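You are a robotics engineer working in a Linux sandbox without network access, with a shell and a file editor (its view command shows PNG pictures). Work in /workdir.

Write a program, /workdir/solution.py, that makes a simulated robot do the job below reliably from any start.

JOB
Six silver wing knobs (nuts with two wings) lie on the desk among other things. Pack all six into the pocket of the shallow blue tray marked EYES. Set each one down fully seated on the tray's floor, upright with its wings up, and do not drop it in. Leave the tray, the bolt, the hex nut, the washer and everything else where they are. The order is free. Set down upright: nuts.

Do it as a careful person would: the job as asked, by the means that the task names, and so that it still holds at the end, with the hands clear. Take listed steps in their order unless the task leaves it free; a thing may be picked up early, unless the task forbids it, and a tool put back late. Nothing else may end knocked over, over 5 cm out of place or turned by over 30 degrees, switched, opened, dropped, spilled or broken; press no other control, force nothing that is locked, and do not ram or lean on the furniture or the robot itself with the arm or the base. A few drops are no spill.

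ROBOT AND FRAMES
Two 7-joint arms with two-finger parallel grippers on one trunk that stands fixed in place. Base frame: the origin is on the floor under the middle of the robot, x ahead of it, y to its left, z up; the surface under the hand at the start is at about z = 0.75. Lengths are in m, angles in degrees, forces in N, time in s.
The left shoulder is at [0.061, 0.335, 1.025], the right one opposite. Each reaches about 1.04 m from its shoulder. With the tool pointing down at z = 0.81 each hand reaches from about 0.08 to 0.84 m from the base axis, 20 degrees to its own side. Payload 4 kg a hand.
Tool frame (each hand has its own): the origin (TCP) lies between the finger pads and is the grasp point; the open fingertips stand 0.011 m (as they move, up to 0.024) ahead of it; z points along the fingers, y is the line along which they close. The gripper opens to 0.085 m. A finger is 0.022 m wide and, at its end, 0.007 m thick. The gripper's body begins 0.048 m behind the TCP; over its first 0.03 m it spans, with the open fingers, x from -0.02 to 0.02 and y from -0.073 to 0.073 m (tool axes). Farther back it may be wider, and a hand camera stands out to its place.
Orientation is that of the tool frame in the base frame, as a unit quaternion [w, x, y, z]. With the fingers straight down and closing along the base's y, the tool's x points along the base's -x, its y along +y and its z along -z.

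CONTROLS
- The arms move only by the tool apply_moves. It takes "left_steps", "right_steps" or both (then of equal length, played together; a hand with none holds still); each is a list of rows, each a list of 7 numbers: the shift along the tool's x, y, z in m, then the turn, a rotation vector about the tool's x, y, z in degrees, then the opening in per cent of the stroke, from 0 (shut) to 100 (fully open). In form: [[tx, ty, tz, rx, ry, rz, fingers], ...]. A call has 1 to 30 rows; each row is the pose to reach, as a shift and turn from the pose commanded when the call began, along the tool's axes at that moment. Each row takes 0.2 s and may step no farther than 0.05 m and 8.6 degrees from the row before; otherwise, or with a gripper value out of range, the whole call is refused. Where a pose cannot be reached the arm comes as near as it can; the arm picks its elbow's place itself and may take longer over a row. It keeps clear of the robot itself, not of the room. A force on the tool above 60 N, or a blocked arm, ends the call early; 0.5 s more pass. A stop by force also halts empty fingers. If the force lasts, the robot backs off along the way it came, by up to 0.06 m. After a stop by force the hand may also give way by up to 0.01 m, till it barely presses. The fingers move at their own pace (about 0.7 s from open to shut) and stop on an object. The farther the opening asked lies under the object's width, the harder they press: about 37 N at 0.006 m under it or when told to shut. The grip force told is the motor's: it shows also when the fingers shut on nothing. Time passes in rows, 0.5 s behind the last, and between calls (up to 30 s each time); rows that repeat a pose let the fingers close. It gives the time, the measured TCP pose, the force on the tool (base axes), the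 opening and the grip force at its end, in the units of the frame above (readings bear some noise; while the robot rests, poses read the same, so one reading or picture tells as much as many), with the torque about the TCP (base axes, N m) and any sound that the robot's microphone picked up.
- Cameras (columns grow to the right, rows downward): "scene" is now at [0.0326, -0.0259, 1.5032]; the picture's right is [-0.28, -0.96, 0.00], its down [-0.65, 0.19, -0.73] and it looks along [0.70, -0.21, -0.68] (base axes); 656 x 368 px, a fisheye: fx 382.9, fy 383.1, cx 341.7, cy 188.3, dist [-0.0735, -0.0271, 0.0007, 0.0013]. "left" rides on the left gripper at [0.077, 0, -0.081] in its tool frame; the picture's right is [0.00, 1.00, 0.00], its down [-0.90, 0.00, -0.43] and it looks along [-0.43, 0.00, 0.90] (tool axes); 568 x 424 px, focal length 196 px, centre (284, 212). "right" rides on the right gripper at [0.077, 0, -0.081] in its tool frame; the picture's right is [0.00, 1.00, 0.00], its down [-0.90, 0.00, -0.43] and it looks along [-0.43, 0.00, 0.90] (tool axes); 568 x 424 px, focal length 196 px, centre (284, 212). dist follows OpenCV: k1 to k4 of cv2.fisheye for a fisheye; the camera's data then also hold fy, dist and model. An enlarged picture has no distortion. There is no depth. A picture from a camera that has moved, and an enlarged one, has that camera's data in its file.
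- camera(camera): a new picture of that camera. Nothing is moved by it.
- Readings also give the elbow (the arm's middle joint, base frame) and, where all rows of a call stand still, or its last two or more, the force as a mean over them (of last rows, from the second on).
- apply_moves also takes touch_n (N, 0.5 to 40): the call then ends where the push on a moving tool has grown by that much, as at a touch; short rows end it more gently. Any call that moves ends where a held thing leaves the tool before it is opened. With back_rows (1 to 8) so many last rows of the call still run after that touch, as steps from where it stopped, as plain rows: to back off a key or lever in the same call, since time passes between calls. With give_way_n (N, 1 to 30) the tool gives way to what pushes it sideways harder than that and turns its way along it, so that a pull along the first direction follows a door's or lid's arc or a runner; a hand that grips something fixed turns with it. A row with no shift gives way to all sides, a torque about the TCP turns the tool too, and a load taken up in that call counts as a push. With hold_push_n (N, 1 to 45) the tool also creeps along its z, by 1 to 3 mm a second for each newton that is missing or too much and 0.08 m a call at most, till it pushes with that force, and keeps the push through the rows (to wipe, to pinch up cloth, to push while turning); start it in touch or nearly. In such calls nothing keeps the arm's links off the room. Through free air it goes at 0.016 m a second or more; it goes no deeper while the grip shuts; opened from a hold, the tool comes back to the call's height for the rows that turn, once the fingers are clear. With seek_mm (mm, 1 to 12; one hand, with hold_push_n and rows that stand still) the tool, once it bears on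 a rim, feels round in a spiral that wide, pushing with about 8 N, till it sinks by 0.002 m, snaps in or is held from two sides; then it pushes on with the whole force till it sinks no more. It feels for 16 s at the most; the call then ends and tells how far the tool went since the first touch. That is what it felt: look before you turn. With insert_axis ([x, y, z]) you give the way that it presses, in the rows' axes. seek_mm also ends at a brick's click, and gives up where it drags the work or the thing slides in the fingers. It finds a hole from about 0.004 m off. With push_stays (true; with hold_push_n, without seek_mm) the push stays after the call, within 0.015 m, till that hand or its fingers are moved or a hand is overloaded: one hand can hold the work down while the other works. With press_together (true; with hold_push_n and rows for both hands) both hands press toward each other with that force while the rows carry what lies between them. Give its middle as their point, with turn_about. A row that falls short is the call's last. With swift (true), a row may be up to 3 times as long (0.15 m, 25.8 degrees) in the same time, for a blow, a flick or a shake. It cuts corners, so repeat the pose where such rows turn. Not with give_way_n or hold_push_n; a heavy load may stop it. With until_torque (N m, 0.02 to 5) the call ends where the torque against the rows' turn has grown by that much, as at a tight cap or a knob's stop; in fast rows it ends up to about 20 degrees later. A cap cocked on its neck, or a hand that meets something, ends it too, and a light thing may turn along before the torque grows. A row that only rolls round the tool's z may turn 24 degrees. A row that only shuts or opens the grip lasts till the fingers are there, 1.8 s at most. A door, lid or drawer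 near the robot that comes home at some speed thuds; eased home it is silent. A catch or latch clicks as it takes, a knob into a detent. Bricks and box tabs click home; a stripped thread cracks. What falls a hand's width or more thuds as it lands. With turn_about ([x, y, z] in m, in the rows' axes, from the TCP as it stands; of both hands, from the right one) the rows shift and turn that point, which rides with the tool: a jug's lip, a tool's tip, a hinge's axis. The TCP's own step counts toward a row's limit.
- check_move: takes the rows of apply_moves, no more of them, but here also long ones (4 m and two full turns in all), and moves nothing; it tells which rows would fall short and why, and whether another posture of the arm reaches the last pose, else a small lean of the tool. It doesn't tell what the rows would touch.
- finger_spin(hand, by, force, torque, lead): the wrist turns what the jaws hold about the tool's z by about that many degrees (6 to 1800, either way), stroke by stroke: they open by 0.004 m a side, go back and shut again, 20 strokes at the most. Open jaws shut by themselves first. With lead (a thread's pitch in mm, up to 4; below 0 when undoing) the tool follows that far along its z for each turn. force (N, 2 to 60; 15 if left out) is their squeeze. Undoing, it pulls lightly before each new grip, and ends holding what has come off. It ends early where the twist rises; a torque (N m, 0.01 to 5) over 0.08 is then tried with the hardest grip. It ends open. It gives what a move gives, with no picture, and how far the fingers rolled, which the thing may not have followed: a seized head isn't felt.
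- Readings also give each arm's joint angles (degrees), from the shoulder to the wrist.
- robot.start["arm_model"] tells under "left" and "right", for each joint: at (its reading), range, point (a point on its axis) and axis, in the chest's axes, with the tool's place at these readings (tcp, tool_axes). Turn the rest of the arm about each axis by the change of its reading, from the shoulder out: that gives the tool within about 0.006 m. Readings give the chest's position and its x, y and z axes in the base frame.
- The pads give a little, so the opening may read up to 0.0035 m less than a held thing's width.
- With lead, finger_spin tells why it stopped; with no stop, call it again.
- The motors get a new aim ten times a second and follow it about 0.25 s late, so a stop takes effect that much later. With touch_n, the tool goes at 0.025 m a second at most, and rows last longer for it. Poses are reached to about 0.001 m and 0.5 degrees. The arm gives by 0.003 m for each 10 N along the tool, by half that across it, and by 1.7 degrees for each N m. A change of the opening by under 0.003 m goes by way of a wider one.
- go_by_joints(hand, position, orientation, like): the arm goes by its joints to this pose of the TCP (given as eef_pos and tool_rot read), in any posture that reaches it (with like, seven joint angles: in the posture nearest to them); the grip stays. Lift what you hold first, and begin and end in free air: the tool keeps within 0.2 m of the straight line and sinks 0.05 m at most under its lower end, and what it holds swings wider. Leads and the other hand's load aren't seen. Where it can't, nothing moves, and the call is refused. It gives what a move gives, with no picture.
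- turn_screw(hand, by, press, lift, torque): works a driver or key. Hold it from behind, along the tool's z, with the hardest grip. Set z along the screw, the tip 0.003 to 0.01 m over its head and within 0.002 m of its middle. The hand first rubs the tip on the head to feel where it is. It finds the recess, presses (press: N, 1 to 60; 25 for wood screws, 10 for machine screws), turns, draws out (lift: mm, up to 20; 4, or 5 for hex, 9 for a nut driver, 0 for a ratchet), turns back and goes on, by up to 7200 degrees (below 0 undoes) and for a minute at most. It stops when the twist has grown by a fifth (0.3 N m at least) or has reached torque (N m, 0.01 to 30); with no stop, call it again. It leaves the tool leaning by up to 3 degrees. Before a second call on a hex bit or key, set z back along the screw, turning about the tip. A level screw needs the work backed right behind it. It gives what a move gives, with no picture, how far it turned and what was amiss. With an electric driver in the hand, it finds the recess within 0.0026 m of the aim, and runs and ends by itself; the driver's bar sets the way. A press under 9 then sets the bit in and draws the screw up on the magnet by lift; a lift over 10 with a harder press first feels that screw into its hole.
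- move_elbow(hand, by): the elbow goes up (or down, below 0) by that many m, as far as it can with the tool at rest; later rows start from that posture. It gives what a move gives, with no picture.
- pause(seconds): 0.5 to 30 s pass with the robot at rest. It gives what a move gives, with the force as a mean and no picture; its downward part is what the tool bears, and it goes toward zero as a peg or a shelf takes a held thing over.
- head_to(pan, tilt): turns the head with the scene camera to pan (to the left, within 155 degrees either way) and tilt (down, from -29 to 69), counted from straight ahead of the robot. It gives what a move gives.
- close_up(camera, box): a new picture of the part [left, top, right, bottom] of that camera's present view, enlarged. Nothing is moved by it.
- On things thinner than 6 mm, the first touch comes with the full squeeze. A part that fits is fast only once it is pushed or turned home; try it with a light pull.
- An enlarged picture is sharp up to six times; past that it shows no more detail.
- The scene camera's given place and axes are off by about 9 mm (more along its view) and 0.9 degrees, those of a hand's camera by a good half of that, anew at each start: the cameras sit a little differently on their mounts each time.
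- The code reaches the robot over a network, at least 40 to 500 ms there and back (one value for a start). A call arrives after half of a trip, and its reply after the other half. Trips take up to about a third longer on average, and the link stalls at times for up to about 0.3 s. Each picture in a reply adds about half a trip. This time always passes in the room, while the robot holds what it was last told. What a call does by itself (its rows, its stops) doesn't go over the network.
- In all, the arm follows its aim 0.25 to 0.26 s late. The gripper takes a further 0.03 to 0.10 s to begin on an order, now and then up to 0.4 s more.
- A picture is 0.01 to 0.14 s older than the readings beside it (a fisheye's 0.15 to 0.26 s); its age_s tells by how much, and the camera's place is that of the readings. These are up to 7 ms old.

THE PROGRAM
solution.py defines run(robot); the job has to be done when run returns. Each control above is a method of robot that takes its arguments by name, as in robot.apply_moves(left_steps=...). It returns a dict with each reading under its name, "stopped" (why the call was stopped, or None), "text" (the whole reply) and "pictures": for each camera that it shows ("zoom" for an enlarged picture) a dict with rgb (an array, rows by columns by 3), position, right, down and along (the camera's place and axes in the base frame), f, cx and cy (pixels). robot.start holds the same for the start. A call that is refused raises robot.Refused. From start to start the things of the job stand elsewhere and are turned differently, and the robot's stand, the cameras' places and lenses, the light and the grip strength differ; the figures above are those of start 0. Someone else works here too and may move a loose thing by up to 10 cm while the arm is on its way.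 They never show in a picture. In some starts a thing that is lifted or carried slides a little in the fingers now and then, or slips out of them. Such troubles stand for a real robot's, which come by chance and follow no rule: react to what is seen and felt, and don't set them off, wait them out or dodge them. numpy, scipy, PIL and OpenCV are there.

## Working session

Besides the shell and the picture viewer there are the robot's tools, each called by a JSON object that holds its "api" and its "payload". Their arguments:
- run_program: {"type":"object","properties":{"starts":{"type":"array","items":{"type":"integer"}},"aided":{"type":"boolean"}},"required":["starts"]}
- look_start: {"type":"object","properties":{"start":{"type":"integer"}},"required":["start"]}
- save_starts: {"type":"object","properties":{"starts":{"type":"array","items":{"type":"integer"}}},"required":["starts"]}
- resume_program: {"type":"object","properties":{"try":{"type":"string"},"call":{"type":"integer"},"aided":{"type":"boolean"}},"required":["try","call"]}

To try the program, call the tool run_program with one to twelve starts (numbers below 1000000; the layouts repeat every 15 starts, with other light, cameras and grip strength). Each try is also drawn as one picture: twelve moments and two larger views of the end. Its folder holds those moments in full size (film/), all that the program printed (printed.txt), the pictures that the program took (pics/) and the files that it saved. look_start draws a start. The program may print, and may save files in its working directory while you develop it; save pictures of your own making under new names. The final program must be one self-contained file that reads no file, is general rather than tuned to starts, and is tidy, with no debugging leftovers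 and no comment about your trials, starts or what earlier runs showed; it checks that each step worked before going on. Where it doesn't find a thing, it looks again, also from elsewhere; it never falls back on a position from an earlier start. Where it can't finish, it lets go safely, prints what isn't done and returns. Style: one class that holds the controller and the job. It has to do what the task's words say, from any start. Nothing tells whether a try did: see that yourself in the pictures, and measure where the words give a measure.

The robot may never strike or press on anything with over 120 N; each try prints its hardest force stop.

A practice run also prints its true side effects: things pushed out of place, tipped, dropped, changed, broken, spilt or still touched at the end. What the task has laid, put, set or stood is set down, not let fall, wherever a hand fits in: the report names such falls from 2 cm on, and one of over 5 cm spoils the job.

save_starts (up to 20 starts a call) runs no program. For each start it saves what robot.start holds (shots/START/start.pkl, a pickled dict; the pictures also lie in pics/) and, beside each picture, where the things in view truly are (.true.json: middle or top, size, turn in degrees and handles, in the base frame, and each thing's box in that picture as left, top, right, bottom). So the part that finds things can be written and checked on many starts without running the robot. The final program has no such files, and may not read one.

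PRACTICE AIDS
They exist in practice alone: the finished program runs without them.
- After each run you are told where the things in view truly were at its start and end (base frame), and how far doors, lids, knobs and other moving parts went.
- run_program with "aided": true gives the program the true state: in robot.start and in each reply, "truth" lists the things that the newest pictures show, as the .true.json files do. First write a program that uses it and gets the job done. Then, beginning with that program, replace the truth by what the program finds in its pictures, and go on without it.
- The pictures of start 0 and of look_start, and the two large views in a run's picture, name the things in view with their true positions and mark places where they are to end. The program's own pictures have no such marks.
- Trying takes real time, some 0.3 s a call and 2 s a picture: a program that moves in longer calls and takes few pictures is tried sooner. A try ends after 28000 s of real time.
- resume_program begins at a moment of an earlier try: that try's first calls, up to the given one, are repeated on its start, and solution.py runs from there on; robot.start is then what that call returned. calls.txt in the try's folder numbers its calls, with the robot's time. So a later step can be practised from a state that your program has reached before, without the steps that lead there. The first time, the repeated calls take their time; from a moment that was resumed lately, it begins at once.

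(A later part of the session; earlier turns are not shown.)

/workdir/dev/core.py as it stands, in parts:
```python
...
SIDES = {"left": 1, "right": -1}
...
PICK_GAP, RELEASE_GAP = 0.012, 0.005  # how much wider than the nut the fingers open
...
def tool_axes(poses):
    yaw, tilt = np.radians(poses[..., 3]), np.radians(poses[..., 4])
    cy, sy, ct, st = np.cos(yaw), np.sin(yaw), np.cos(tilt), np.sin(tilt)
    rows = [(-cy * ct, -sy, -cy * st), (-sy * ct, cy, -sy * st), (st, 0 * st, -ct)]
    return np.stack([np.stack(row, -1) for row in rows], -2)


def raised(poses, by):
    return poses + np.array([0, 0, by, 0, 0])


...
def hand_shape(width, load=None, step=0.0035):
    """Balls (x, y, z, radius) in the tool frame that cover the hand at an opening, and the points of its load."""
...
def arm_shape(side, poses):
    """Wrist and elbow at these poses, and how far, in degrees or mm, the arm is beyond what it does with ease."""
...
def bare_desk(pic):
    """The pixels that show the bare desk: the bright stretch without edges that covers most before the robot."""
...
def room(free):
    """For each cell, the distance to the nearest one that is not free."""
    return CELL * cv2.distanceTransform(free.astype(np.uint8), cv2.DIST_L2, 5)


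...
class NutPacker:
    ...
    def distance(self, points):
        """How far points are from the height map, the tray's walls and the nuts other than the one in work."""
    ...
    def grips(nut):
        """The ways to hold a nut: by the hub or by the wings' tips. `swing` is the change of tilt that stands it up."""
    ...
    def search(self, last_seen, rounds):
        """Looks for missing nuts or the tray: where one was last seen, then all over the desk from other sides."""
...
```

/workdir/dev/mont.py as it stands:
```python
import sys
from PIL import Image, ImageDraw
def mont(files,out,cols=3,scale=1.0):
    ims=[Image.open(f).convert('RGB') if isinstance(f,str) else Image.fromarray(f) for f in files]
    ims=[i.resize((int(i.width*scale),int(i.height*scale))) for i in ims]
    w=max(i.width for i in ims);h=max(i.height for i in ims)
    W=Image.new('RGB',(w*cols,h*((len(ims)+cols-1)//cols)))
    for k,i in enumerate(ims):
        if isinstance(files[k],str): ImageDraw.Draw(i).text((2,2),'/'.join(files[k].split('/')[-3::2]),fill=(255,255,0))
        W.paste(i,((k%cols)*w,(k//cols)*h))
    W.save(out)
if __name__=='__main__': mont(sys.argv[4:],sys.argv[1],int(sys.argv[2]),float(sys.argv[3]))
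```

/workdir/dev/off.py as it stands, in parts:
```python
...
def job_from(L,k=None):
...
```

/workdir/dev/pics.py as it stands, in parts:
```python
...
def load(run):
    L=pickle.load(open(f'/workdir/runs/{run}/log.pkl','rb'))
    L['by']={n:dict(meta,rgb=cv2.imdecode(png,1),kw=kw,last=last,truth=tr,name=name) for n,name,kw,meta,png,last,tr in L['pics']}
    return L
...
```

```bash
cd /workdir && sed -n 720,1100p dev/core.py
```

```text
        rows, columns = self.robot.start["pictures"]["scene"]["rgb"].shape[:2]
        pic = self.robot.close_up(camera="scene", box=[columns // 7, 0, 6 * columns // 7, rows])["pictures"]["zoom"]
        doubt = cv2.getStructuringElement(cv2.MORPH_ELLIPSE, (1 + 2 * round(0.022 * pic["f"]),) * 2)
        bare = bare_desk(pic)
        self.carve(pic, cv2.erode(bare, doubt))
        self.carve(pic, bare & cv2.erode(cv2.morphologyEx(bare, cv2.MORPH_CLOSE, doubt, iterations=2), doubt), 0.04)
        labels = ndimage.label(from_above(pic, bare, 0))[0]
        self.desk = room(hull_of((labels == np.bincount(labels[labels > 0]).argmax()) & (self.top == 0))) > 0.004

    def calibrate(self, hand):
        """Finds where the hand's camera really sits, by looking at its own fingers against the bare desk."""
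        self.set_fingers(hand, STROKE / 2)
        points = np.mgrid[0.36:0.7:0.02, -0.3:0.31:0.02].reshape(2, -1).T
        space = room(self.desk & (self.top < 0.05))[cells(points)] + 0.05 * SIDES[hand] * points[:, 1]
        for k in np.argsort(-space)[:80:10]:
            try:
                self.go_to_see(points[k], 0.26, [hand], angles=(42,), slant=20)
            except RuntimeError:
                continue
            pic = self.robot.close_up(camera=hand, box=[204, 215, 384, 349])["pictures"]["zoom"]
            offset, score = fit_mount(pic, self.readings[hand + "_grip_width"])
            DBG("calibrate", hand, np.round(offset * (1000, 1000, 1000, 1), 1), round(score, 2))
            if score > 0.7:
                self.mounts[hand] = offset
                return
        raise RuntimeError(f"the {hand} camera does not see its fingers")

    def look(self, hand):
        """Takes a picture with a hand and updates the tray and the map; returns it and where small things lie."""
        pic = self.robot.camera(camera=hand)["pictures"][hand]
        pic = shifted(pic, self.mounts[hand])
        bare, blue = bare_desk(pic), blueness(pic["rgb"]) > 0.15
        self.carve(pic, cv2.erode(bare, np.ones((3, 3), np.uint8)))
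        self.update_tray(pic, blue)
        plain = from_above(pic, bare | blue, 0.006)
        things = hull_of(plain) & ~plain & from_above(pic, np.ones_like(bare), 0.006)
        girth = ndimage.gaussian_filter(room(things), 1)
        peaks = (girth == ndimage.maximum_filter(girth, 11)) & (girth > 0.0045) & (girth < 0.022)
        peaks &= (ndimage.uniform_filter(plain * 1.0, 41) > 0.4) & (room(~self.desk) < 0.06)
        labels = ndimage.label(things)[0]
        for label in np.unique(labels[peaks & (self.top == 0)]):
            if 0 < (labels == label).sum() * CELL ** 2 < 0.002:
                self.top[labels == label] = np.maximum(self.top[labels == label], 0.012)
        open_desk = room(from_above(pic, bare, 0.006))
        self.nuts = [nut for nut in self.nuts if open_desk[cells(nut["centre"])] < 0.004]
        self.erase_known()
        DBG("      spots", [(*np.round(CORNER + CELL * k, 3).tolist(), round(1000 * float(girth[tuple(k)]), 1)) for k in np.argwhere(peaks)])
        return pic, CORNER + CELL * np.argwhere(peaks)

    def update_tray(self, pic, blue):
        patches = room(from_above(pic, blue, TRAY_HEIGHT / 2) & self.desk) > 0.008
        count, _, sizes, middles = cv2.connectedComponentsWithStats(patches.astype(np.uint8))
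        if count < 2:
            return
        middle = CORNER + CELL * middles[1 + sizes[1:, 4].argmax(), ::-1]
        starts = [(*middle, yaw) for yaw in range(0, 180, 45)] + ([] if self.tray is None else [self.tray])
        tray, score = fit_tray(pic, starts)
        DBG("      tray", np.round(tray, 4), round(score, 2))
        if score < 0.45:
            return
        if self.tray is not None:
            if score < self.tray_score and apart(tray, self.tray) < 0.007 and abs(np.sin(np.radians(tray[2] - self.tray[2]))) < 0.08:
                return
            tray[2] = self.tray[2] + (tray[2] - self.tray[2] + 90) % 180 - 90
            for nut in self.nuts:
                if self.in_tray(nut["centre"]):
                    spin = turn("z", tray[2] - self.tray[2])[:2, :2]
                    nut["centre"][:2] = tray[:2] + spin @ (nut["centre"][:2] - self.tray[:2])
                    nut["yaw"] += tray[2] - self.tray[2]
        self.tray, self.tray_score = tray, min(score, 0.85)

    def erase_known(self):
        """Takes the tray and the nuts off the height map, as distance() knows their true shapes."""
        self.field = None
        if self.tray is not None:
            self.top[footprint(tray_rim(self.tray), 0.02)] = 0
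        for nut in self.nuts:
            self.top[footprint(NUT_POINTS @ nut_axes(nut).T + nut["centre"], 0.016)] = 0

    def examine(self, hand, pic, spot, reach=0.012):
        """Looks closely at a spot that a picture shows; returns the wing nut there, if there is one."""
        floor = DESK_Z + TRAY_FLOOR * self.in_tray(spot)
        point = np.array([spot[0], spot[1], floor + 0.008])
        uv, size = project(pic, point), np.array(pic["rgb"].shape[1::-1])
        half = np.array([4 / 3, 1]) * 0.04 * pic["f"] / max((point - pic["position"]) @ pic["along"], 0.08)
        if np.any(uv < half / 2) or np.any(uv > size - half / 2):
            return None
        box = np.r_[np.maximum(uv - half, 0), np.minimum(uv + half, size)].astype(int).tolist()
        close = shifted(self.robot.close_up(camera=hand, box=box)["pictures"]["zoom"], self.mounts[hand])
        nut = fit_nut(close, spot, floor, reach)
        if nut["score"] < (0.45 if nut["rest"] == "upright" else 0.5) or nut["wings"] < 0.25:
            return None
        known = min(self.nuts, key=lambda other: apart(other["centre"], nut["centre"]), default=None)
        if known is None or apart(known["centre"], nut["centre"]) > 0.013:
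            known = dict(packed=False, staged=False)
            self.nuts.append(known)
        known.update(nut)
        self.erase_known()
        return known

    def forget(self, nut):
        self.nuts = [other for other in self.nuts if other is not nut]

    def confirm(self, hand, nut):
        """Checks that a nut is still where it was seen, and measures it anew."""
        pic, _ = self.look(hand)
        if self.examine(hand, pic, nut["centre"]) is not nut:
            self.forget(nut)
            raise RuntimeError("a nut is no longer where it was seen")

    def scan(self, hand, near):
        """Takes a picture and examines the small things in it, from a point outward, while nuts are missing."""
        pic, spots = self.look(hand)
        for spot in sorted(spots, key=lambda spot: apart(spot, near)):
            new = all(apart(spot, nut["centre"]) > 0.02 for nut in self.nuts)
            if len(self.nuts) < NUT_COUNT and new and apart(spot, near) < 0.25:
                self.examine(hand, pic, spot)

    def survey_points(self, hand):
        """Points from whose views a hand sees its half of the desk."""
        points = CORNER + CELL * np.argwhere(self.desk)
        front = points[:, 0].min()
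        edges = np.percentile(points[points[:, 0] < front + 0.15, 1], (0, 100))
        middle, half = edges.mean(), SIDES[hand] * np.ptp(edges) / 2
        return [(front + 0.08, middle + 0.6 * half), (front + 0.22, middle + 0.3 * half)]

    def survey(self):
        for hand in SIDES:
            self.take_turn(hand)
            self.calibrate(hand)
            self.scan(hand, self.pose(hand))
            for point in self.survey_points(hand):
                self.scan(self.go_to_see(point, 0.32, [hand]), point)

    def search(self, last_seen, rounds):
        """Looks for missing nuts or the tray: where one was last seen, then all over the desk from other sides."""
        points = [last_seen] * 2 + [p for hand in SIDES for p in self.survey_points(hand)] * rounds
        for k, point in enumerate(points):
            if point is not None and (len(self.nuts) < NUT_COUNT or self.tray is None):
                point = point[:2] + (k > 5) * self.random.normal(0, 0.05, 2)
                try:
                    self.scan(self.go_to_see(point, 0.28, slant=20 * (k % 2 or k > 5)), point)
                except RuntimeError as trouble:
                    print("While searching:", trouble)

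    # --------------------------------------------------------------------------------------------------- job

    def holding(self, hand):
        return abs(self.readings[hand + "_grip_width"] - (self.grip["width"] - 0.002)) < 0.005

    def pick(self, nut):
        """Looks at a nut from just above, takes hold of it and lifts it; returns the hand."""
        hand, grip = self.plan(nut)
        for _ in range(3):
            self.take_turn(hand)
            self.openings[hand] = grip["width"] + PICK_GAP
            self.travel(hand, raised(grip["pose"], 0.06))
            self.confirm(hand, nut)
            before = hand
            hand, grip = self.plan(nut)
            change = raised(grip["pose"], 0.06) - self.pose(before)
            if hand == before and np.linalg.norm(change[:3]) < 0.02 and np.linalg.norm(change[3:]) < 25:
                break
        self.take_turn(hand)
        self.openings[hand] = grip["width"] + PICK_GAP
        self.travel(hand, raised(grip["pose"], 0.04))
        short, _ = self.lower(hand, grip["pose"])
        if short > 0.003:
            raise RuntimeError("the fingers met something before they were round the nut")
        self.grip = grip
        self.set_fingers(hand, 0)
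        if not self.holding(hand):
            raise RuntimeError("the fingers did not close on the nut as they should")
        self.forget(nut)
        self.move(hand, raised(self.pose(hand), CARRY_HEIGHT + DESK_Z - nut["floor"]), step=0.012)
        return hand

    def place(self, hand, nut):
        """Carries the held nut to its place, looks again and sets it down by touch; returns where it stands."""
        pose, floor = self.best_transfer(nut, [(0, hand, self.grip)])[2:]
        for _ in range(4):
            above = raised(pose, CARRY_HEIGHT + DESK_Z - floor)
            self.travel(hand, above)
            self.grip["pose"] = pose
            self.look(hand)
            pose, floor = self.best_transfer(nut, [(0, hand, self.grip)])[2:]
            if apart(pose, above) < 0.008 and abs(pose[3] - above[3]) < 15:
                break
        self.travel(hand, raised(pose, CARRY_HEIGHT + DESK_Z - floor))
        short, touched = self.lower(hand, raised(pose, -0.004))
        DBG("  set down", round(short - 0.004, 4), touched)
        if not self.holding(hand) or not touched or short > 0.013:
            raise RuntimeError("the nut did not come down on the floor")
        spot = self.pose(hand)[:3] + self.axes(hand) @ self.grip["centre"]
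        self.set_fingers(hand, self.grip["width"] + RELEASE_GAP)
        self.grip = None
        self.move(hand, raised(self.pose(hand), 0.06), step=0.012)
        return spot

    def transfer(self, nut):
        """Moves one nut and checks, from above, how it stands."""
        hand = self.pick(nut)
        spot = self.place(hand, nut)
        hand = self.go_to_see(spot, 0.22)
        pic, _ = self.look(hand)
        seen = self.examine(hand, pic, spot, 0.008)
        if seen is None:
            raise RuntimeError("the nut is not where it was set down")
        packed = self.in_tray(seen["centre"]) and seen["rest"] == "upright"
        seen.update(packed=packed, staged=not packed and seen["rest"] == "upright")
        if nut["staged"] and not packed:
            self.troubles += [seen["centre"]] * (self.tries(nut) + 1)

    def recover(self):
        """After a failed step: sets down what is held, if anything is, and lifts the hand clear."""
        hand = self.working
        if self.grip:
            pose = self.pose(hand)
            if self.readings[hand + "_grip_width"] > 0.002:
                self.lower(hand, np.r_[pose[:2], DESK_Z + 0.015, pose[3:]])
            self.set_fingers(hand, max(self.readings[hand + "_grip_width"] + 0.008, 0.021))
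            self.grip = None
        pose = self.pose(hand)
        self.play(hand, np.linspace(pose, raised(pose, max(DESK_Z + 0.09 - pose[2], 0)), 7))

    def next_nut(self):
        """Of the nuts still to do: first those that lie loose in the tray, then those nearest the working hand."""
        todo = [nut for nut in self.nuts if not nut["packed"] and self.tries(nut) < 5]
        side = SIDES[self.working]
        return min(todo, default=None,
                   key=lambda nut: (self.tries(nut) // 2, not self.in_tray(nut["centre"]), -side * nut["centre"][1]))

    def run(self):
        self.clear_the_view()
        self.look_with_head()
        self.survey()
        last_seen = None
        for _ in range(30):
            self.search(last_seen, 1 if self.next_nut() else 3)
            nut = self.next_nut()
            if nut is None or self.tray is None:
                break
            try:
                self.transfer(nut)
            except RuntimeError as trouble:
                print("Looking again, as", trouble)
                DBG("TROUBLE", trouble)
                self.troubles.append(nut["centre"].copy())
                last_seen = self.pose(self.working) if self.grip else nut["centre"]
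                self.recover()
                self.forget(nut)
            self.target = None
        self.park(self.working, self.travel)
        packed = sum(nut["packed"] for nut in self.nuts)
        print(f"{packed} of {NUT_COUNT} wing nuts stand in the tray.")


def run(robot):
    NutPacker(robot).run()
```

```bash
cd /workdir && cat dev/tail.py dev/build.py dev/off.py dev/t10.py dev/ed.py dev/pics.py dev/maps.py; ls runs; ls dev
```

```text
# ---- dev harness
import time as _time, pickle as _pickle, traceback as _tb
np.set_printoptions(suppress=True, linewidth=200)
_LOG = open("dbg.txt", "w")
def DBG(*a):
    print(*a, file=_LOG, flush=True)
_STATES = []
def DBG_STATE(job, nut):
    import copy, zlib
    _STATES.append(zlib.compress(_pickle.dumps(({k: v for k, v in vars(job).items() if k not in ("robot", "field", "readings")}, {k: v for k, v in job.readings.items() if k not in ("pictures", "truth")}, nut, job.robot.n))))
class _Proxy:
    def __init__(s, r):
        s.r = r; s.start = r.start; s.Refused = r.Refused; s.n = 0; s.pics = []; s.truth = {}; s.last = r.start; s.known = []; s.poses = []
    def __getattr__(s, name):
        f = getattr(s.r, name)
        def call(**kw):
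            s.n += 1
            rep = f(**kw)
            h = "left" if "left_steps" in kw or kw.get("hand") == "left" else "right"
            if "time_s" in rep and name not in ("camera", "close_up"):
                s.last = rep
                DBG("#%d %s %s t=%.1f rows=%s p=%s w=%.4f F=%s j=%s %s" % (s.n, name, h, rep["time_s"], len(kw.get(h + "_steps", [])), rep[h + "_eef_pos"], rep[h + "_grip_width"], rep[h + "_contact_force"], np.round(rep[h + "_joint angles"]).astype(int), ("e=%s " % np.round(rep[h + "_elbow"], 2)) + (rep["stopped"] or "")))
                s.poses.append((s.n, h, rep[h + "_eef_pos"], rep[h + "_tool_rot"], rep[h + "_elbow"], rep[h + "_grip_width"], rep[h + "_joint angles"]))
                extra = [l for l in rep["text"].splitlines() if "sound" in l.lower() or "heard" in l.lower()]
                if extra: DBG("   SOUND", extra)
            else:
                DBG("#%d %s %s" % (s.n, name, kw))
                for pic in rep.get("pictures", {}).values():
                    s.pics.append((s.n, name, kw, {k: v for k, v in pic.items() if k != "rgb"}, cv2.imencode(".png", pic["rgb"])[1], {k: v for k, v in s.last.items() if k not in ("pictures", "text", "truth", "arm_model")}, rep.get("truth")))
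            now = [(t["name"][:8], *np.round(t["centre"], 4).tolist(), round(t.get("yaw", 0)), round(t.get("tilt", 0))) for t in rep.get("truth") or [] if t["name"] in ("wing nut", "eye tray")]
            new = [t for t in now if t not in s.known]
            if new: DBG("        TRUTH", *new)
            s.known += new
            return rep
        return call
def run(robot):
    p = _Proxy(robot); job = NutPacker(p); t0 = _time.time()
    try:
        job.run()
    except Exception:
        DBG(_tb.format_exc()); print(_tb.format_exc()[-600:])
    finally:
        DBG("real %.0f cpu %.0f" % (_time.time() - t0, _time.process_time()))
        _pickle.dump(dict(poses=p.poses, states=_STATES, pics=p.pics, top=job.top, desk=job.desk, nuts=job.nuts, tray=job.tray, mounts=job.mounts), open("log.pkl", "wb"))
import sys,re
src=open('/workdir/dev/core.py').read()
if len(sys.argv)>1 and sys.argv[1]=='final':
    out=''.join(l for l in src.splitlines(True) if not l.lstrip().startswith('DBG'))
else:
    out=src+open('/workdir/dev/tail.py').read()
    if len(sys.argv)>1: out+=open(sys.argv[1]).read()
compile(out,'solution.py','exec')
open('/workdir/solution.py','w').write(out)
import sys,pickle,zlib,time,types
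sys.path.insert(0,'/workdir/dev')
import numpy as np, builtins
np.set_printoptions(suppress=True,linewidth=200)
builtins.DBG=lambda *a: print(*a)
builtins.DBG_STATE=lambda *a: None
import core
from core import *
from pics import load
def job_from(L,k=None):
    st=pickle.load(open('/workdir/shots/0/start.pkl','rb'))
    job=NutPacker(types.SimpleNamespace(start=st))
    if k is None:
        job.top,job.desk,job.tray,job.nuts=L['top'],L['desk'],L['tray'],L['nuts']; job.working='right'
        for n in job.nuts: n.setdefault('staged',False)
        return job
    v,r,nut,n=pickle.loads(zlib.decompress(L['states'][k])); vars(job).update(v); job.readings=r
    return job,nut,n
from off import *
for s in (5,8,11):
    job=job_from(load(f'007_start{s}'))
    job.desk=room(job.desk)>0.02
    for n in job.nuts:
        if not n['packed']:
            t=time.time()
            try: job.plan(n)
            except RuntimeError as e: print(s,n['centre'],e)
            print('%.1f s'%(time.time()-t))
class Ed:
    def __init__(s,path='/workdir/dev/core.py'): s.p=path; s.s=open(path).read()
    def rep(s,a,b,n=1):
        assert s.s.count(a)==n,(a,s.s.count(a))
        s.s=s.s.replace(a,b)
    def between(s,a,b,new):
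        assert s.s.count(a)==1,(a,s.s.count(a))
        i=s.s.index(a); j=s.s.index(b,i+1)
        s.s=s.s[:i]+new+s.s[j:]
    def save(s): open(s.p,'w').write(s.s)
import pickle,sys,cv2,numpy as np
sys.path.insert(0,'/workdir/dev')
from mont import mont
def load(run):
    L=pickle.load(open(f'/workdir/runs/{run}/log.pkl','rb'))
    L['by']={n:dict(meta,rgb=cv2.imdecode(png,1),kw=kw,last=last,truth=tr,name=name) for n,name,kw,meta,png,last,tr in L['pics']}
    return L
if __name__=='__main__':
    L=load(sys.argv[1]); cols=int(sys.argv[2]); sc=float(sys.argv[3]); ims=[]
    for a in sys.argv[4:]:
        if a=='map':
            top=L['top']; im=cv2.applyColorMap(np.clip(top/0.15*255,0,255).astype(np.uint8),cv2.COLORMAP_JET)[...,::-1].copy(); im[~L['desk']]//=3
            ims.append(np.ascontiguousarray(im[::-1,::-1]))
        else:
            ns=[n for n in L['by'] if int(a.split('-')[0])<=n<=int(a.split('-')[-1])]
            for n in ns:
                im=L['by'][n]['rgb'].copy(); cv2.putText(im,str(n),(5,25),0,0.9,(255,0,0),2); ims.append(im)
    mont(ims,'/workdir/dev/m.png',cols,sc)
import sys; sys.path.insert(0,'/workdir/dev')
from pics import *
ims=[]
for run in sys.argv[2:]:
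    L=load(run); top=L['top']; im=cv2.applyColorMap(np.clip(top/0.2*255,0,255).astype(np.uint8),cv2.COLORMAP_JET)[...,::-1].copy(); im[~L['desk']]//=3
    for n in L['nuts']:
        c=(n['centre'][:2]-(0.15,-0.7))/0.002; d=9.5*np.array([np.cos(np.radians(n['yaw'])),np.sin(np.radians(n['yaw']))])
        cv2.line(im,tuple((c-d)[::-1].astype(int).tolist()),tuple((c+d)[::-1].astype(int).tolist()),(255,255,255) if n['rest']=='upright' else (255,0,255),2)
    im=np.ascontiguousarray(im[::-1,::-1][40:430,60:590]); cv2.putText(im,run,(5,380),0,0.6,(255,255,255),1); ims.append(im)
mont(ims,'/workdir/dev/m.png',int(sys.argv[1]),1)
002_start0
003_start0
004_start1
004_start10
004_start11
004_start12
004_start13
004_start17
004_start19
004_start21
004_start22
004_start29
004_start5
004_start8
005_start0
006_start0
007_start1
007_start10
007_start11
007_start12
007_start5
007_start8
base.py
build.py
cal_true.pkl
core.py
ed.py
list.py
m.png
m2.png
m_a.png
m_b.png
maps.py
meas.py
meas2.py
mont.py
off.py
perc.py
perc2.py
pics.py
t1.py
t10.py
t2.py
t3.py
t4.py
t5.py
t6.py
t7.py
t8.py
t9.py
tail.py
top.py
```

```bash
cd /workdir/dev && cat > t11.py <<'EOF'
from off import *
for s in (5,11,8):
    job=job_from(load(f'007_start{s}'))
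    job.desk=room(job.desk)>0.02
    for nut in job.nuts:
        if nut['packed']: continue
        print('start',s,np.round(nut['centre'],3),round(nut['yaw']))
        job.target=nut
        for grip in job.grips(nut):
            shape=hand_shape(grip['width']+PICK_GAP)
            out=[]
            for hand in SIDES:
                P=grip['poses']
                wrist,elbow,beyond=arm_shape(SIDES[hand],P)
                b2=arm_shape(SIDES[hand],raised(P,0.06))[2]
                pts=P[:,None,:3]+shape[:,:3]@tool_axes(P).transpose(0,2,1)
                d=(job.distance(pts)-shape[:,3])
                fore=wrist[:,None]+(elbow-wrist)[:,None]*np.linspace(0.1,0.7,7)[:,None]
                df=job.distance(fore).min(1)-0.06
                for k in range(len(P)):
                    if max(beyond[k],b2[k])<25 and d[k].min()>-0.004:
                        out.append('%s yaw%4d b%3d/%3d hand %5.1f @%s fore %4d'%(hand[0],P[k,3],beyond[k],b2[k],1000*d[k].min(),np.round(1000*shape[d[k].argmin(),:3]).astype(int),1000*df[k]))
            if out: print('  skew',grip['skew'],'tilt',grip['tilt'],*out,sep=' | ')
EOF
python t11.py 2>&1 | cut -c1-260; python maps.py 3 007_start5 007_start11 007_start8
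```

```text
start 5 [ 0.62  -0.339  0.76 ] 128
  skew | 0 | tilt | -24 | r yaw 307 b-25/-30 hand  -3.0 @[-20  53 -52] fore   63
  skew | 0 | tilt | -31 | r yaw 307 b-29/-32 hand  -3.0 @[-20  66 -61] fore   87
  skew | 17 | tilt | -17 | r yaw 324 b-17/-22 hand  -3.0 @[-20  66 -52] fore   27
  skew | 17 | tilt | -24 | r yaw 324 b-17/-21 hand  -3.0 @[-20 -53 -52] fore   58
  skew | 17 | tilt | -31 | r yaw 324 b-20/-22 hand  -3.0 @[-20 -53 -52] fore   86
  skew | -17 | tilt | -24 | r yaw 290 b-34/-39 hand  -3.0 @[-20  53 -80] fore   53
  skew | -17 | tilt | -31 | r yaw 290 b-38/-42 hand  -3.0 @[-20  53 -80] fore   79
start 11 [ 0.595 -0.274  0.76 ] 55
  skew | 0 | tilt | 17 | r yaw  55 b 18/ 15 hand  -3.0 @[-20 -66 -80] fore   13
  skew | 0 | tilt | -17 | r yaw 235 b-35/-28 hand  -3.0 @[ -7  66 -80] fore   13
  skew | 0 | tilt | 24 | r yaw  55 b 18/ 16 hand  -3.0 @[-20 -66 -71] fore   30
  skew | 0 | tilt | -24 | r yaw 235 b-25/-19 hand  -3.0 @[-20  66 -80] fore   30
  skew | 0 | tilt | 31 | r yaw  55 b 17/ 15 hand  -3.0 @[-20 -66 -52] fore   45
  skew | 0 | tilt | -31 | r yaw 235 b-16/-10 hand  -3.0 @[-20  66 -80] fore   45
  skew | 17 | tilt | 10 | r yaw  72 b  3/  0 hand  -3.0 @[ -7 -66 -52] fore   20
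  skew | 17 | tilt | -10 | r yaw 252 b-38/-40 hand  -3.0 @[-20  66 -80] fore   20
  skew | 17 | tilt | 17 | r yaw  72 b  7/  4 hand  -3.0 @[  7 -66 -80] fore   36
  skew | 17 | tilt | -17 | r yaw 252 b-39/-33 hand  -3.0 @[-20  66 -80] fore   36
  skew | 17 | tilt | 24 | r yaw  72 b  9/  6 hand  -3.0 @[  7 -66 -52] fore   58
  skew | 17 | tilt | -24 | r yaw 252 b-32/-26 hand  -3.0 @[-20  66 -80] fore   58
  skew | 17 | tilt | 31 | l yaw  72 b 18/ 21 hand  -3.0 @[ 20 -66 -52] fore  119 | r yaw  72 b 10/  7 hand  -3.0 @[ 20 -66 -52] fore   76
  skew | 17 | tilt | -31 | l yaw 252 b 18/ 21 hand  -3.0 @[-20  66 -52] fore  119 | r yaw 252 b-24/-19 hand  -3.0 @[-20  66 -52] fore   76
  skew | -17 | tilt | 24 | r yaw 218 b 10/  1 hand  -1.9 @[   0    0 -265] fore   28
  skew | -17 | tilt | 31 | r yaw 218 b 21/ 12 hand   6.0 @[-20  66 -80] fore   51
  skew | -17 | tilt | -31 | r yaw  38 b 21/ 12 hand   6.0 @[ 20 -66 -80] fore   51
  skew | 90 | tilt | -10 | r yaw 325 b-20/-27 hand   0.0 @[ 11 -38  15] fore   58
  skew | 90 | tilt | -17 | l yaw -34 b 21/ 21 hand   0.0 @[ 11 -38  15] fore  116 | r yaw 325 b-18/-24 hand   0.0 @[ 11 -38  15] fore   86
  skew | 90 | tilt | 24 | l yaw 145 b 20/ 20 hand   1.0 @[-11  38  12] fore  152 | r yaw 145 b-20/-24 hand   1.0 @[-11  38  12] fore  112
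  skew | 90 | tilt | -24 | l yaw -34 b 20/ 20 hand   1.0 @[  8 -38  15] fore  152 | r yaw 325 b-20/-24 hand   1.0 @[  8 -38  15] fore  112
  skew | 90 | tilt | 31 | l yaw 145 b 19/ 19 hand   0.0 @[-11  38  12] fore  183 | r yaw 145 b -8/-19 hand   0.0 @[-11  38  12] fore  130
  skew | 90 | tilt | -31 | l yaw -34 b 19/ 19 hand   0.0 @[  8 -38  15] fore  183 | r yaw 325 b-24/-26 hand   0.0 @[  8 -38  15] fore  130
start 11 [ 0.507 -0.405  0.76 ] 86
  skew | 0 | tilt | 17 | r yaw  86 b  0/ -6 hand  -3.0 @[ -7 -66 -80] fore   27
  skew | 0 | tilt | -17 | r yaw 266 b-29/-35 hand  -3.0 @[-20  66 -80] fore   27
  skew | 0 | tilt | 24 | r yaw  86 b  7/  1 hand  -3.0 @[ -7 -66 -52] fore   50
  skew | 0 | tilt | -24 | r yaw 266 b-35/-40 hand  -3.0 @[-20  66 -80] fore   50
  skew | 0 | tilt | 31 | r yaw  86 b 13/  7 hand  -3.0 @[  7 -66 -52] fore   70
  skew | 0 | tilt | -31 | r yaw 266 b-41/-39 hand  -3.0 @[-20  66 -80] fore   70
  skew | 17 | tilt | 10 | r yaw 103 b-20/-27 hand  -3.0 @[  7 -66 -80] fore   29
  skew | 17 | tilt | -10 | r yaw 283 b-20/-27 hand  -3.0 @[-20  66 -80] fore   29
  skew | 17 | tilt | 17 | r yaw 103 b -8/-17 hand  -3.0 @[  7 -66 -52] fore   46
  skew | 17 | tilt | -17 | r yaw 283 b-24/-29 hand  -3.0 @[-20  66 -80] fore   46
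  skew | 17 | tilt | 24 | r yaw 103 b  2/ -6 hand  -3.0 @[ 20 -66 -61] fore   72
  skew | 17 | tilt | -24 | r yaw 283 b-28/-33 hand  -3.0 @[-20  66 -61] fore   72
  skew | 17 | tilt | 31 | r yaw 103 b 10/  1 hand  -1.2 @[ 20 -66 -52] fore   96
  skew | 17 | tilt | -31 | r yaw 283 b-34/-38 hand  -1.2 @[-20  66 -52] fore   96
  skew | -17 | tilt | 10 | r yaw 249 b-12/-20 hand  -3.0 @[  7  66 -80] fore   32
  skew | -17 | tilt | -10 | r yaw  69 b-12/-20 hand  -3.0 @[-20 -66 -80] fore   32
  skew | -17 | tilt | 17 | r yaw 249 b -9/-18 hand  -3.0 @[  7  66 -52] fore    8
  skew | -17 | tilt | -17 | r yaw  69 b -9/-18 hand  -3.0 @[-20 -66 -80] fore    8
  skew | 90 | tilt | -10 | r yaw 356 b -2/  9 hand  11.0 @[-57  19 -80] fore   67
  skew | 90 | tilt | -17 | r yaw 356 b  1/ -3 hand  23.0 @[-57  19 -80] fore   77
  skew | 90 | tilt | 24 | r yaw 176 b  1/  2 hand   1.0 @[ 96 -22 -82] fore   82
  skew | 90 | tilt | -24 | r yaw 356 b  1/  2 hand  35.0 @[-11  25  21] fore   82
  skew | 90 | tilt | 31 | r yaw 176 b -4/  0 hand  17.4 @[ 96 -22 -82] fore   82
  skew | 90 | tilt | -31 | r yaw 356 b -8/  0 hand  35.0 @[-11  25  21] fore   82
start 8 [0.648 0.16  0.76 ] 78
  skew | 0 | tilt | -10 | l yaw  78 b-42/-36 hand  -3.0 @[-20 -53 -80] fore   40 | r yaw  78 b  5/ 13 hand  -3.0 @[-20 -53 -80] fore   67
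  skew | 0 | tilt | -17 | l yaw  78 b-38/-32 hand  -3.0 @[-20 -53 -80] fore   68 | r yaw  78 b  1/  1 hand  -3.0 @[-20 -53 -80] fore   82
  skew | 0 | tilt | 24 | l yaw 258 b-11/-14 hand  -3.0 @[ 20  53 -52] fore   86 | r yaw 258 b-26/-32 hand  -3.0 @[ 20  53 -52] fore   98
  skew | 0 | tilt | -24 | l yaw  78 b-33/-27 hand  -3.0 @[-20 -53 -52] fore   86 | r yaw  78 b -3/ -2 hand  -3.0 @[-20 -53 -52] fore   98
  skew | 0 | tilt | 31 | l yaw 258 b -8/-11 hand  -3.0 @[ 20  53 -52] fore   99 | r yaw 258 b-15/-21 hand  -3.0 @[ 20  53 -52] fore  118
  skew | 0 | tilt | -31 | l yaw  78 b-27/-22 hand  -3.0 @[-20 -53 -52] fore   99 | r yaw  78 b-12/ -9 hand  -3.0 @[-20 -53 -52] fore  118
  skew | 17 | tilt | 24 | l yaw  95 b-22/-28 hand  -3.0 @[-20 -53 -52] fore   41
  skew | 17 | tilt | -24 | l yaw 275 b-22/-28 hand  -3.0 @[-20  53 -80] fore   41
  skew | 17 | tilt | 31 | l yaw  95 b-20/-26 hand  -3.0 @[-20 -53 -52] fore   51
  skew | 17 | tilt | -31 | l yaw 275 b-20/-26 hand  -3.0 @[-20  53 -80] fore   51
  skew | -17 | tilt | -10 | l yaw  61 b-38/-41 hand  -3.0 @[-20 -53 -80] fore   48 | r yaw  61 b 21/ 21 hand  -3.0 @[-20 -53 -80] fore   72
  skew | -17 | tilt | -17 | l yaw  61 b-40/-40 hand  -3.0 @[-20 -66 -80] fore   80 | r yaw  61 b 23/ 23 hand  -3.0 @[-20 -66 -80] fore   98
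  skew | -17 | tilt | 24 | l yaw 241 b-19/-23 hand  -3.0 @[ 20  66 -71] fore  108 | r yaw 241 b-17/-23 hand  -3.0 @[ 20  66 -71] fore  116
  skew | -17 | tilt | -24 | l yaw  61 b-42/-37 hand  -3.0 @[-20 -66 -71] fore  108 | r yaw  61 b 23/ 22 hand  -3.0 @[-20 -66 -71] fore  116
  skew | -17 | tilt | 31 | l yaw 241 b-13/-17 hand  -3.0 @[ 20  66 -52] fore  126 | r yaw 241 b -3/-10 hand  -3.0 @[ 20  66 -52] fore  138
  skew | -17 | tilt | -31 | l yaw  61 b-38/-34 hand  -3.0 @[-20 -66 -52] fore  126 | r yaw  61 b 20/ 20 hand  -3.0 @[-20 -66 -52] fore  138
  skew | 90 | tilt | -10 | l yaw -11 b  9/ 13 hand   3.0 @[-57   6 -80] fore   61 | r yaw 348 b 15/ 23 hand   3.0 @[-57   6 -80] fore   71
  skew | 90 | tilt | -17 | l yaw -11 b -2/  4 hand  15.0 @[-57  19 -80] fore   97 | r yaw 348 b -5/  0 hand  15.0 @[-57  19 -80] fore  104
  skew | 90 | tilt | -24 | l yaw -11 b -2/ -7 hand  26.2 @[-57  19 -80] fore  131 | r yaw 348 b-25/-19 hand  26.2 @[-57  19 -80] fore  136
  skew | 90 | tilt | 31 | l yaw 168 b -1/ -2 hand   9.0 @[ 96 -22 -82] fore  161 | r yaw 168 b-40/-38 hand   9.0 @[ 96 -22 -82] fore  167
  skew | 90 | tilt | -31 | l yaw -11 b -1/ -2 hand  29.0 @[-11  25  21] fore  161 | r yaw 348 b-40/-38 hand  29.0 @[-11  25  21] fore  167
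```

View /workdir/dev/m.png

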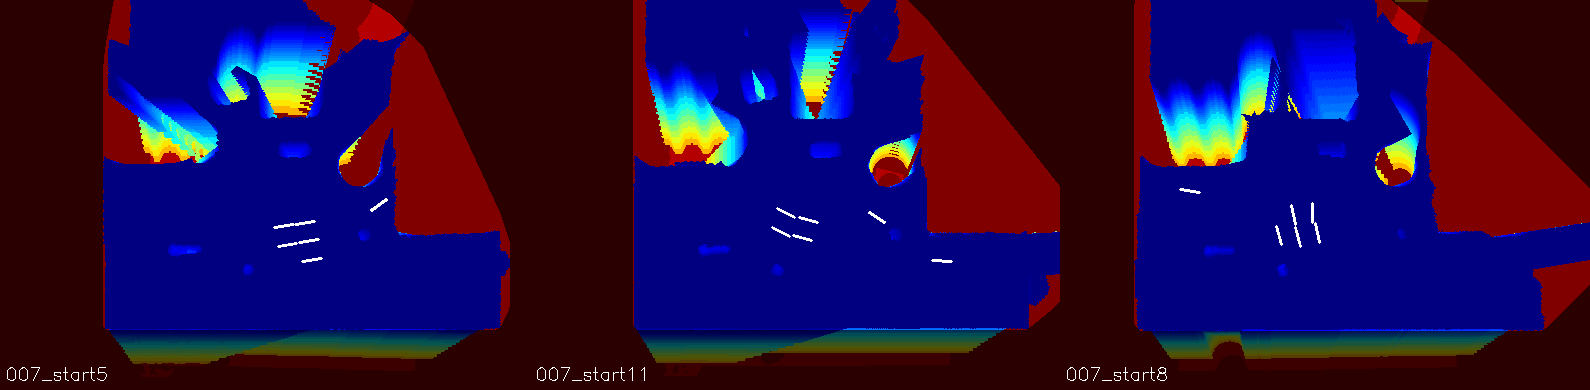

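```bash
cd /workdir/dev && python - <<'EOF'
from pics import *
for s in (5,11):
    L=load(f'007_start{s}')
    print([(n,p['kw']['camera'][0]) for n,p in L['by'].items() if p['name']=='camera'][:14])
import json
t=json.load(open('/workdir/shots/5/pics/000_scene.true.json'))
for x in (t if isinstance(t,list) else t['things']): print({k:v for k,v in x.items() if k not in('box',)})
EOF
ls /workdir/shots/5/pics
```

```text
[(12, 'l'), (16, 'l'), (27, 'l'), (45, 'r'), (55, 'r'), (57, 'r'), (66, 'r'), (70, 'r'), (75, 'r'), (84, 'r'), (92, 'r'), (95, 'r'), (104, 'r'), (112, 'r')]
[(8, 'l'), (12, 'l'), (25, 'l'), (46, 'r'), (52, 'r'), (55, 'r'), (59, 'r'), (68, 'r'), (76, 'r'), (81, 'l'), (91, 'l'), (99, 'l'), (103, 'l'), (113, 'l')]
{'name': 'wing nut', 'centre': [0.591, 0.084, 0.76], 'size': [0.038, 0.012, 0.019], 'yaw': 5.0, 'tilt': 0, 'foot_top_z': [0.75, 0.769]}
{'name': 'eye tray', 'centre': [0.545, -0.175, 0.766], 'size': [0.14, 0.1, 0.032], 'yaw': -172.0, 'tilt': 0, 'foot_top_z': [0.75, 0.782]}
{'name': 'wing nut', 'centre': [0.478, 0.021, 0.76], 'size': [0.038, 0.012, 0.019], 'yaw': -177.0, 'tilt': 0, 'foot_top_z': [0.75, 0.769]}
{'name': 'wing nut', 'centre': [0.414, -0.01, 0.76], 'size': [0.038, 0.012, 0.019], 'yaw': 62.0, 'tilt': 0, 'foot_top_z': [0.75, 0.769]}
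{'name': 'wing nut', 'centre': [0.607, 0.003, 0.76], 'size': [0.038, 0.012, 0.019], 'yaw': -29.0, 'tilt': 0, 'foot_top_z': [0.75, 0.769]}
{'name': 'wing nut', 'centre': [0.621, -0.339, 0.76], 'size': [0.038, 0.012, 0.019], 'yaw': -53.0, 'tilt': 0, 'foot_top_z': [0.75, 0.769]}
{'name': 'wing nut', 'centre': [0.51, -0.291, 0.76], 'size': [0.038, 0.012, 0.019], 'yaw': 21.0, 'tilt': 0, 'foot_top_z': [0.75, 0.769]}
{'name': 'vision computer power button', 'centre': [0.563, -0.498, 0.977], 'handles': [[0.561, -0.498, 0.977]], 'moves': 'slides', 'axis': [1.0, 0.0, 0.0], 'now': -0.0, 'shut_open': [0.0, 0.002]}
{'name': 'vision computer', 'centre': [0.752, -0.46, 0.934], 'size': [0.17, 0.375, 0.368], 'yaw': -90.0, 'tilt': 0, 'foot_top_z': [0.75, 1.118]}
{'name': 'capture button', 'centre': [0.375, 0.58, 0.784], 'handles': [[0.375, 0.58, 0.786]], 'moves': 'slides', 'axis': [0.0, 0.0, -1.0], 'now': -0.0, 'shut_open': [0.0, 0.002]}
{'name': 'washer', 'centre': [0.56, -0.31, 0.751], 'size': [0.024, 0.024, 0.003], 'yaw': -90.0, 'tilt': 0, 'foot_top_z': [0.75, 0.753]}
{'name': 'pen pot', 'centre': [0.7, -0.3, 0.799], 'size': [0.08, 0.08, 0.098], 'yaw': -90.0, 'tilt': 0, 'foot_top_z': [0.75, 0.848]}
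{'name': 'eraser', 'centre': [0.73, -0.17, 0.756], 'size': [0.055, 0.022, 0.012], 'yaw': -90.0, 'tilt': 0, 'foot_top_z': [0.75, 0.762]}
{'name': 'peg stand', 'centre': [0.594, 0.846, 0.792], 'size': [0.072, 0.072, 0.085], 'yaw': -76.0, 'tilt': 0, 'foot_top_z': [0.75, 0.835]}
{'name': 'nut', 'centre': [0.49, -0.075, 0.754], 'size': [0.019, 0.016, 0.008], 'yaw': -90.0, 'tilt': 0, 'foot_top_z': [0.75, 0.758]}
{'name': 'nut tub', 'centre': [0.682, 0.847, 0.792], 'size': [0.113, 0.113, 0.085], 'yaw': -90.0, 'tilt': 0, 'foot_top_z': [0.75, 0.835]}
000_left.json
000_left.png
000_left.true.json
000_right.json
000_right.png
000_right.true.json
000_scene.json
000_scene.png
000_scene.true.json
```

```bash
cd /workdir/dev && python - <<'EOF'
from off import *
from mont import mont
ims=[]
for s,ns in ((5,(45,55,57)),(11,(46,52,55))):
    L=load(f'007_start{s}')
    for n in ns:
        p=L['by'][n]; im=p['rgb'].copy(); b=bare_desk(p)>0
        im[b]=(im[b]*0.7+np.array([0,70,0])).astype(np.uint8); ims.append(im); print(s,n,np.round(p['position'],2))
mont(ims,'m.png',3,1)
EOF
```

```text
5 45 [0.52 0.06 0.97]
5 55 [ 0.45 -0.42  1.07]
5 57 [ 0.53 -0.27  1.06]
11 46 [ 0.53 -0.15  1.01]
11 52 [ 0.46 -0.42  1.07]
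11 55 [ 0.6  -0.3   1.07]
```

View /workdir/dev/m.png

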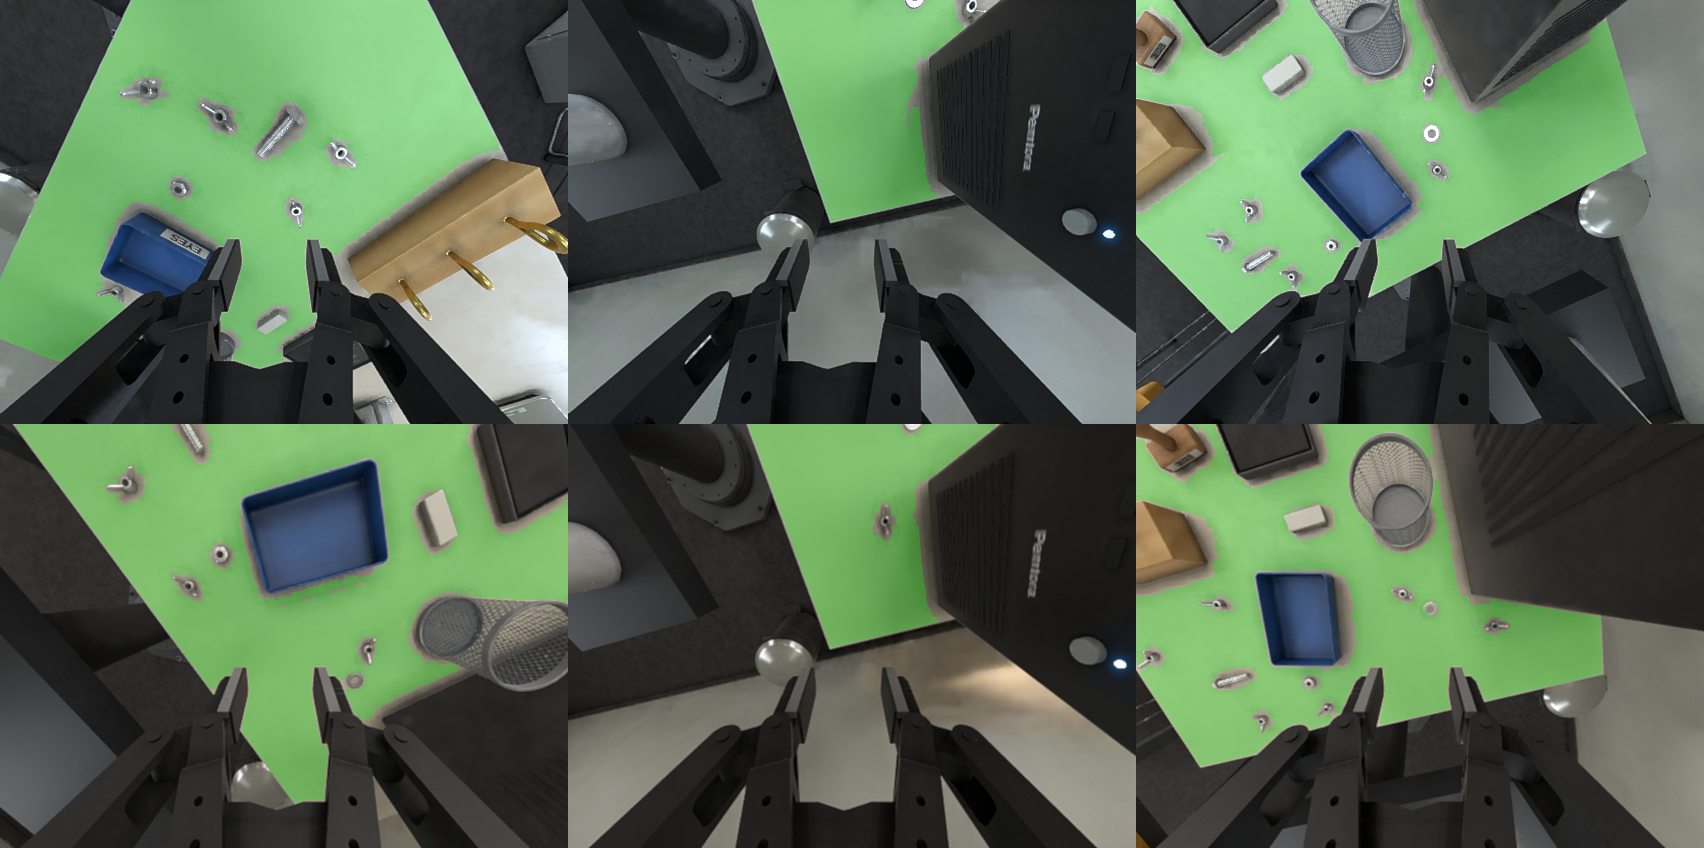

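```bash
cd /workdir/dev && python - <<'EOF'
from off import *
st=pickle.load(open('/workdir/shots/0/start.pkl','rb'))
for h in ('left','right'):
    print(h,[ (j['at'],j['range']) for j in st['arm_model'][h]['joints']] if isinstance(st['arm_model'][h],dict) and 'joints' in st['arm_model'][h] else st['arm_model'][h])
EOF
grep -h "^#.*j=" ../runs/007_start*/dbg.txt | python -c "
import sys,re,numpy as np
J=[];H=[]
for l in sys.stdin:
    m=re.search(r'j=\[([^\]]*)\]',l); J.append([float(x) for x in m.group(1).split()]); H.append(l.split()[2])
J=np.array(J);H=np.array(H)
for h in ('left','right'): print(h,J[H==h].min(0),J[H==h].max(0))
"; grep -h -i "check_move" -r ../runs/*/calls.txt | head -3; ls ../runs/007_start5
```

```text
left {'at': [11.57, 36.94, -27.18, 74.56, 16.75, 72.38, 140.92], 'range': [[-175.0, 175.0], [-126.0, 126.0], [-175.0, 175.0], [2.0, 145.0], [-175.0, 175.0], [-117.0, 117.0], [-175.0, 175.0]], 'point': [[0.06, 0.33, -0.1284], [0.0611, 0.3353, 0.0], [0.1862, 0.3162, 0.1681], [0.3067, 0.2857, 0.338], [0.4575, 0.1554, 0.2767], [0.5358, 0.0916, 0.2447], [0.5357, 0.0914, 0.0772]], 'axis': [[0.0, 0.0, -1.0], [0.2005, 0.9797, 0.0], [0.5888, -0.1205, 0.7992], [0.536, 0.7983, -0.2746], [0.7399, -0.6009, -0.3025], [0.6304, 0.7762, 0.0], [0.0002, -0.0001, -1.0]], 'slides': [False, False, False, False, False, False, False], 'tcp': [0.5357, 0.0914, -0.0648], 'tool_axes': [[-1.0, 0.0001, -0.0002], [0.0001, 1.0, -0.0001], [0.0002, -0.0001, -1.0]]}
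right {'at': [-41.98, 22.34, -70.79, 112.79, 24.06, 61.71, 140.67], 'range': [[-175.0, 175.0], [-126.0, 126.0], [-175.0, 175.0], [2.0, 145.0], [-175.0, 175.0], [-117.0, 117.0], [-175.0, 175.0]], 'point': [[0.06, -0.33, -0.1284], [0.0564, -0.334, 0.0], [0.1116, -0.3922, 0.1946], [0.1683, -0.4404, 0.3915], [0.3076, -0.3188, 0.2951], [0.3797, -0.2596, 0.2449], [0.3796, -0.2594, 0.0774]], 'axis': [[0.0, 0.0, 1.0], [0.6689, 0.7434, 0.0], [-0.2826, 0.2542, -0.9249], [-0.4293, 0.8288, 0.3589], [-0.6815, -0.558, 0.4735], [-0.6336, 0.7736, -0.0002], [-0.0005, -0.0002, 1.0]], 'slides': [False, False, False, False, False, False, False], 'tcp': [0.3797, -0.2594, -0.0646], 'tool_axes': [[-1.0, 0.0002, -0.0005], [0.0002, 1.0, 0.0002], [0.0005, 0.0002, -1.0]]}
left [ -57.   13.  -48.   26.  -26.   20. -134.] [ 84.  78.  53. 119.  51. 108. 152.]
right [ -81.  -33.  -81.   19.  -17.    6. -154.] [126.  76.  78. 128. 101. 111. 153.]
17 13.1 s check_move
calls.txt
dbg.txt
film
film.png
log.pkl
pics
printed.txt
solution.py
```

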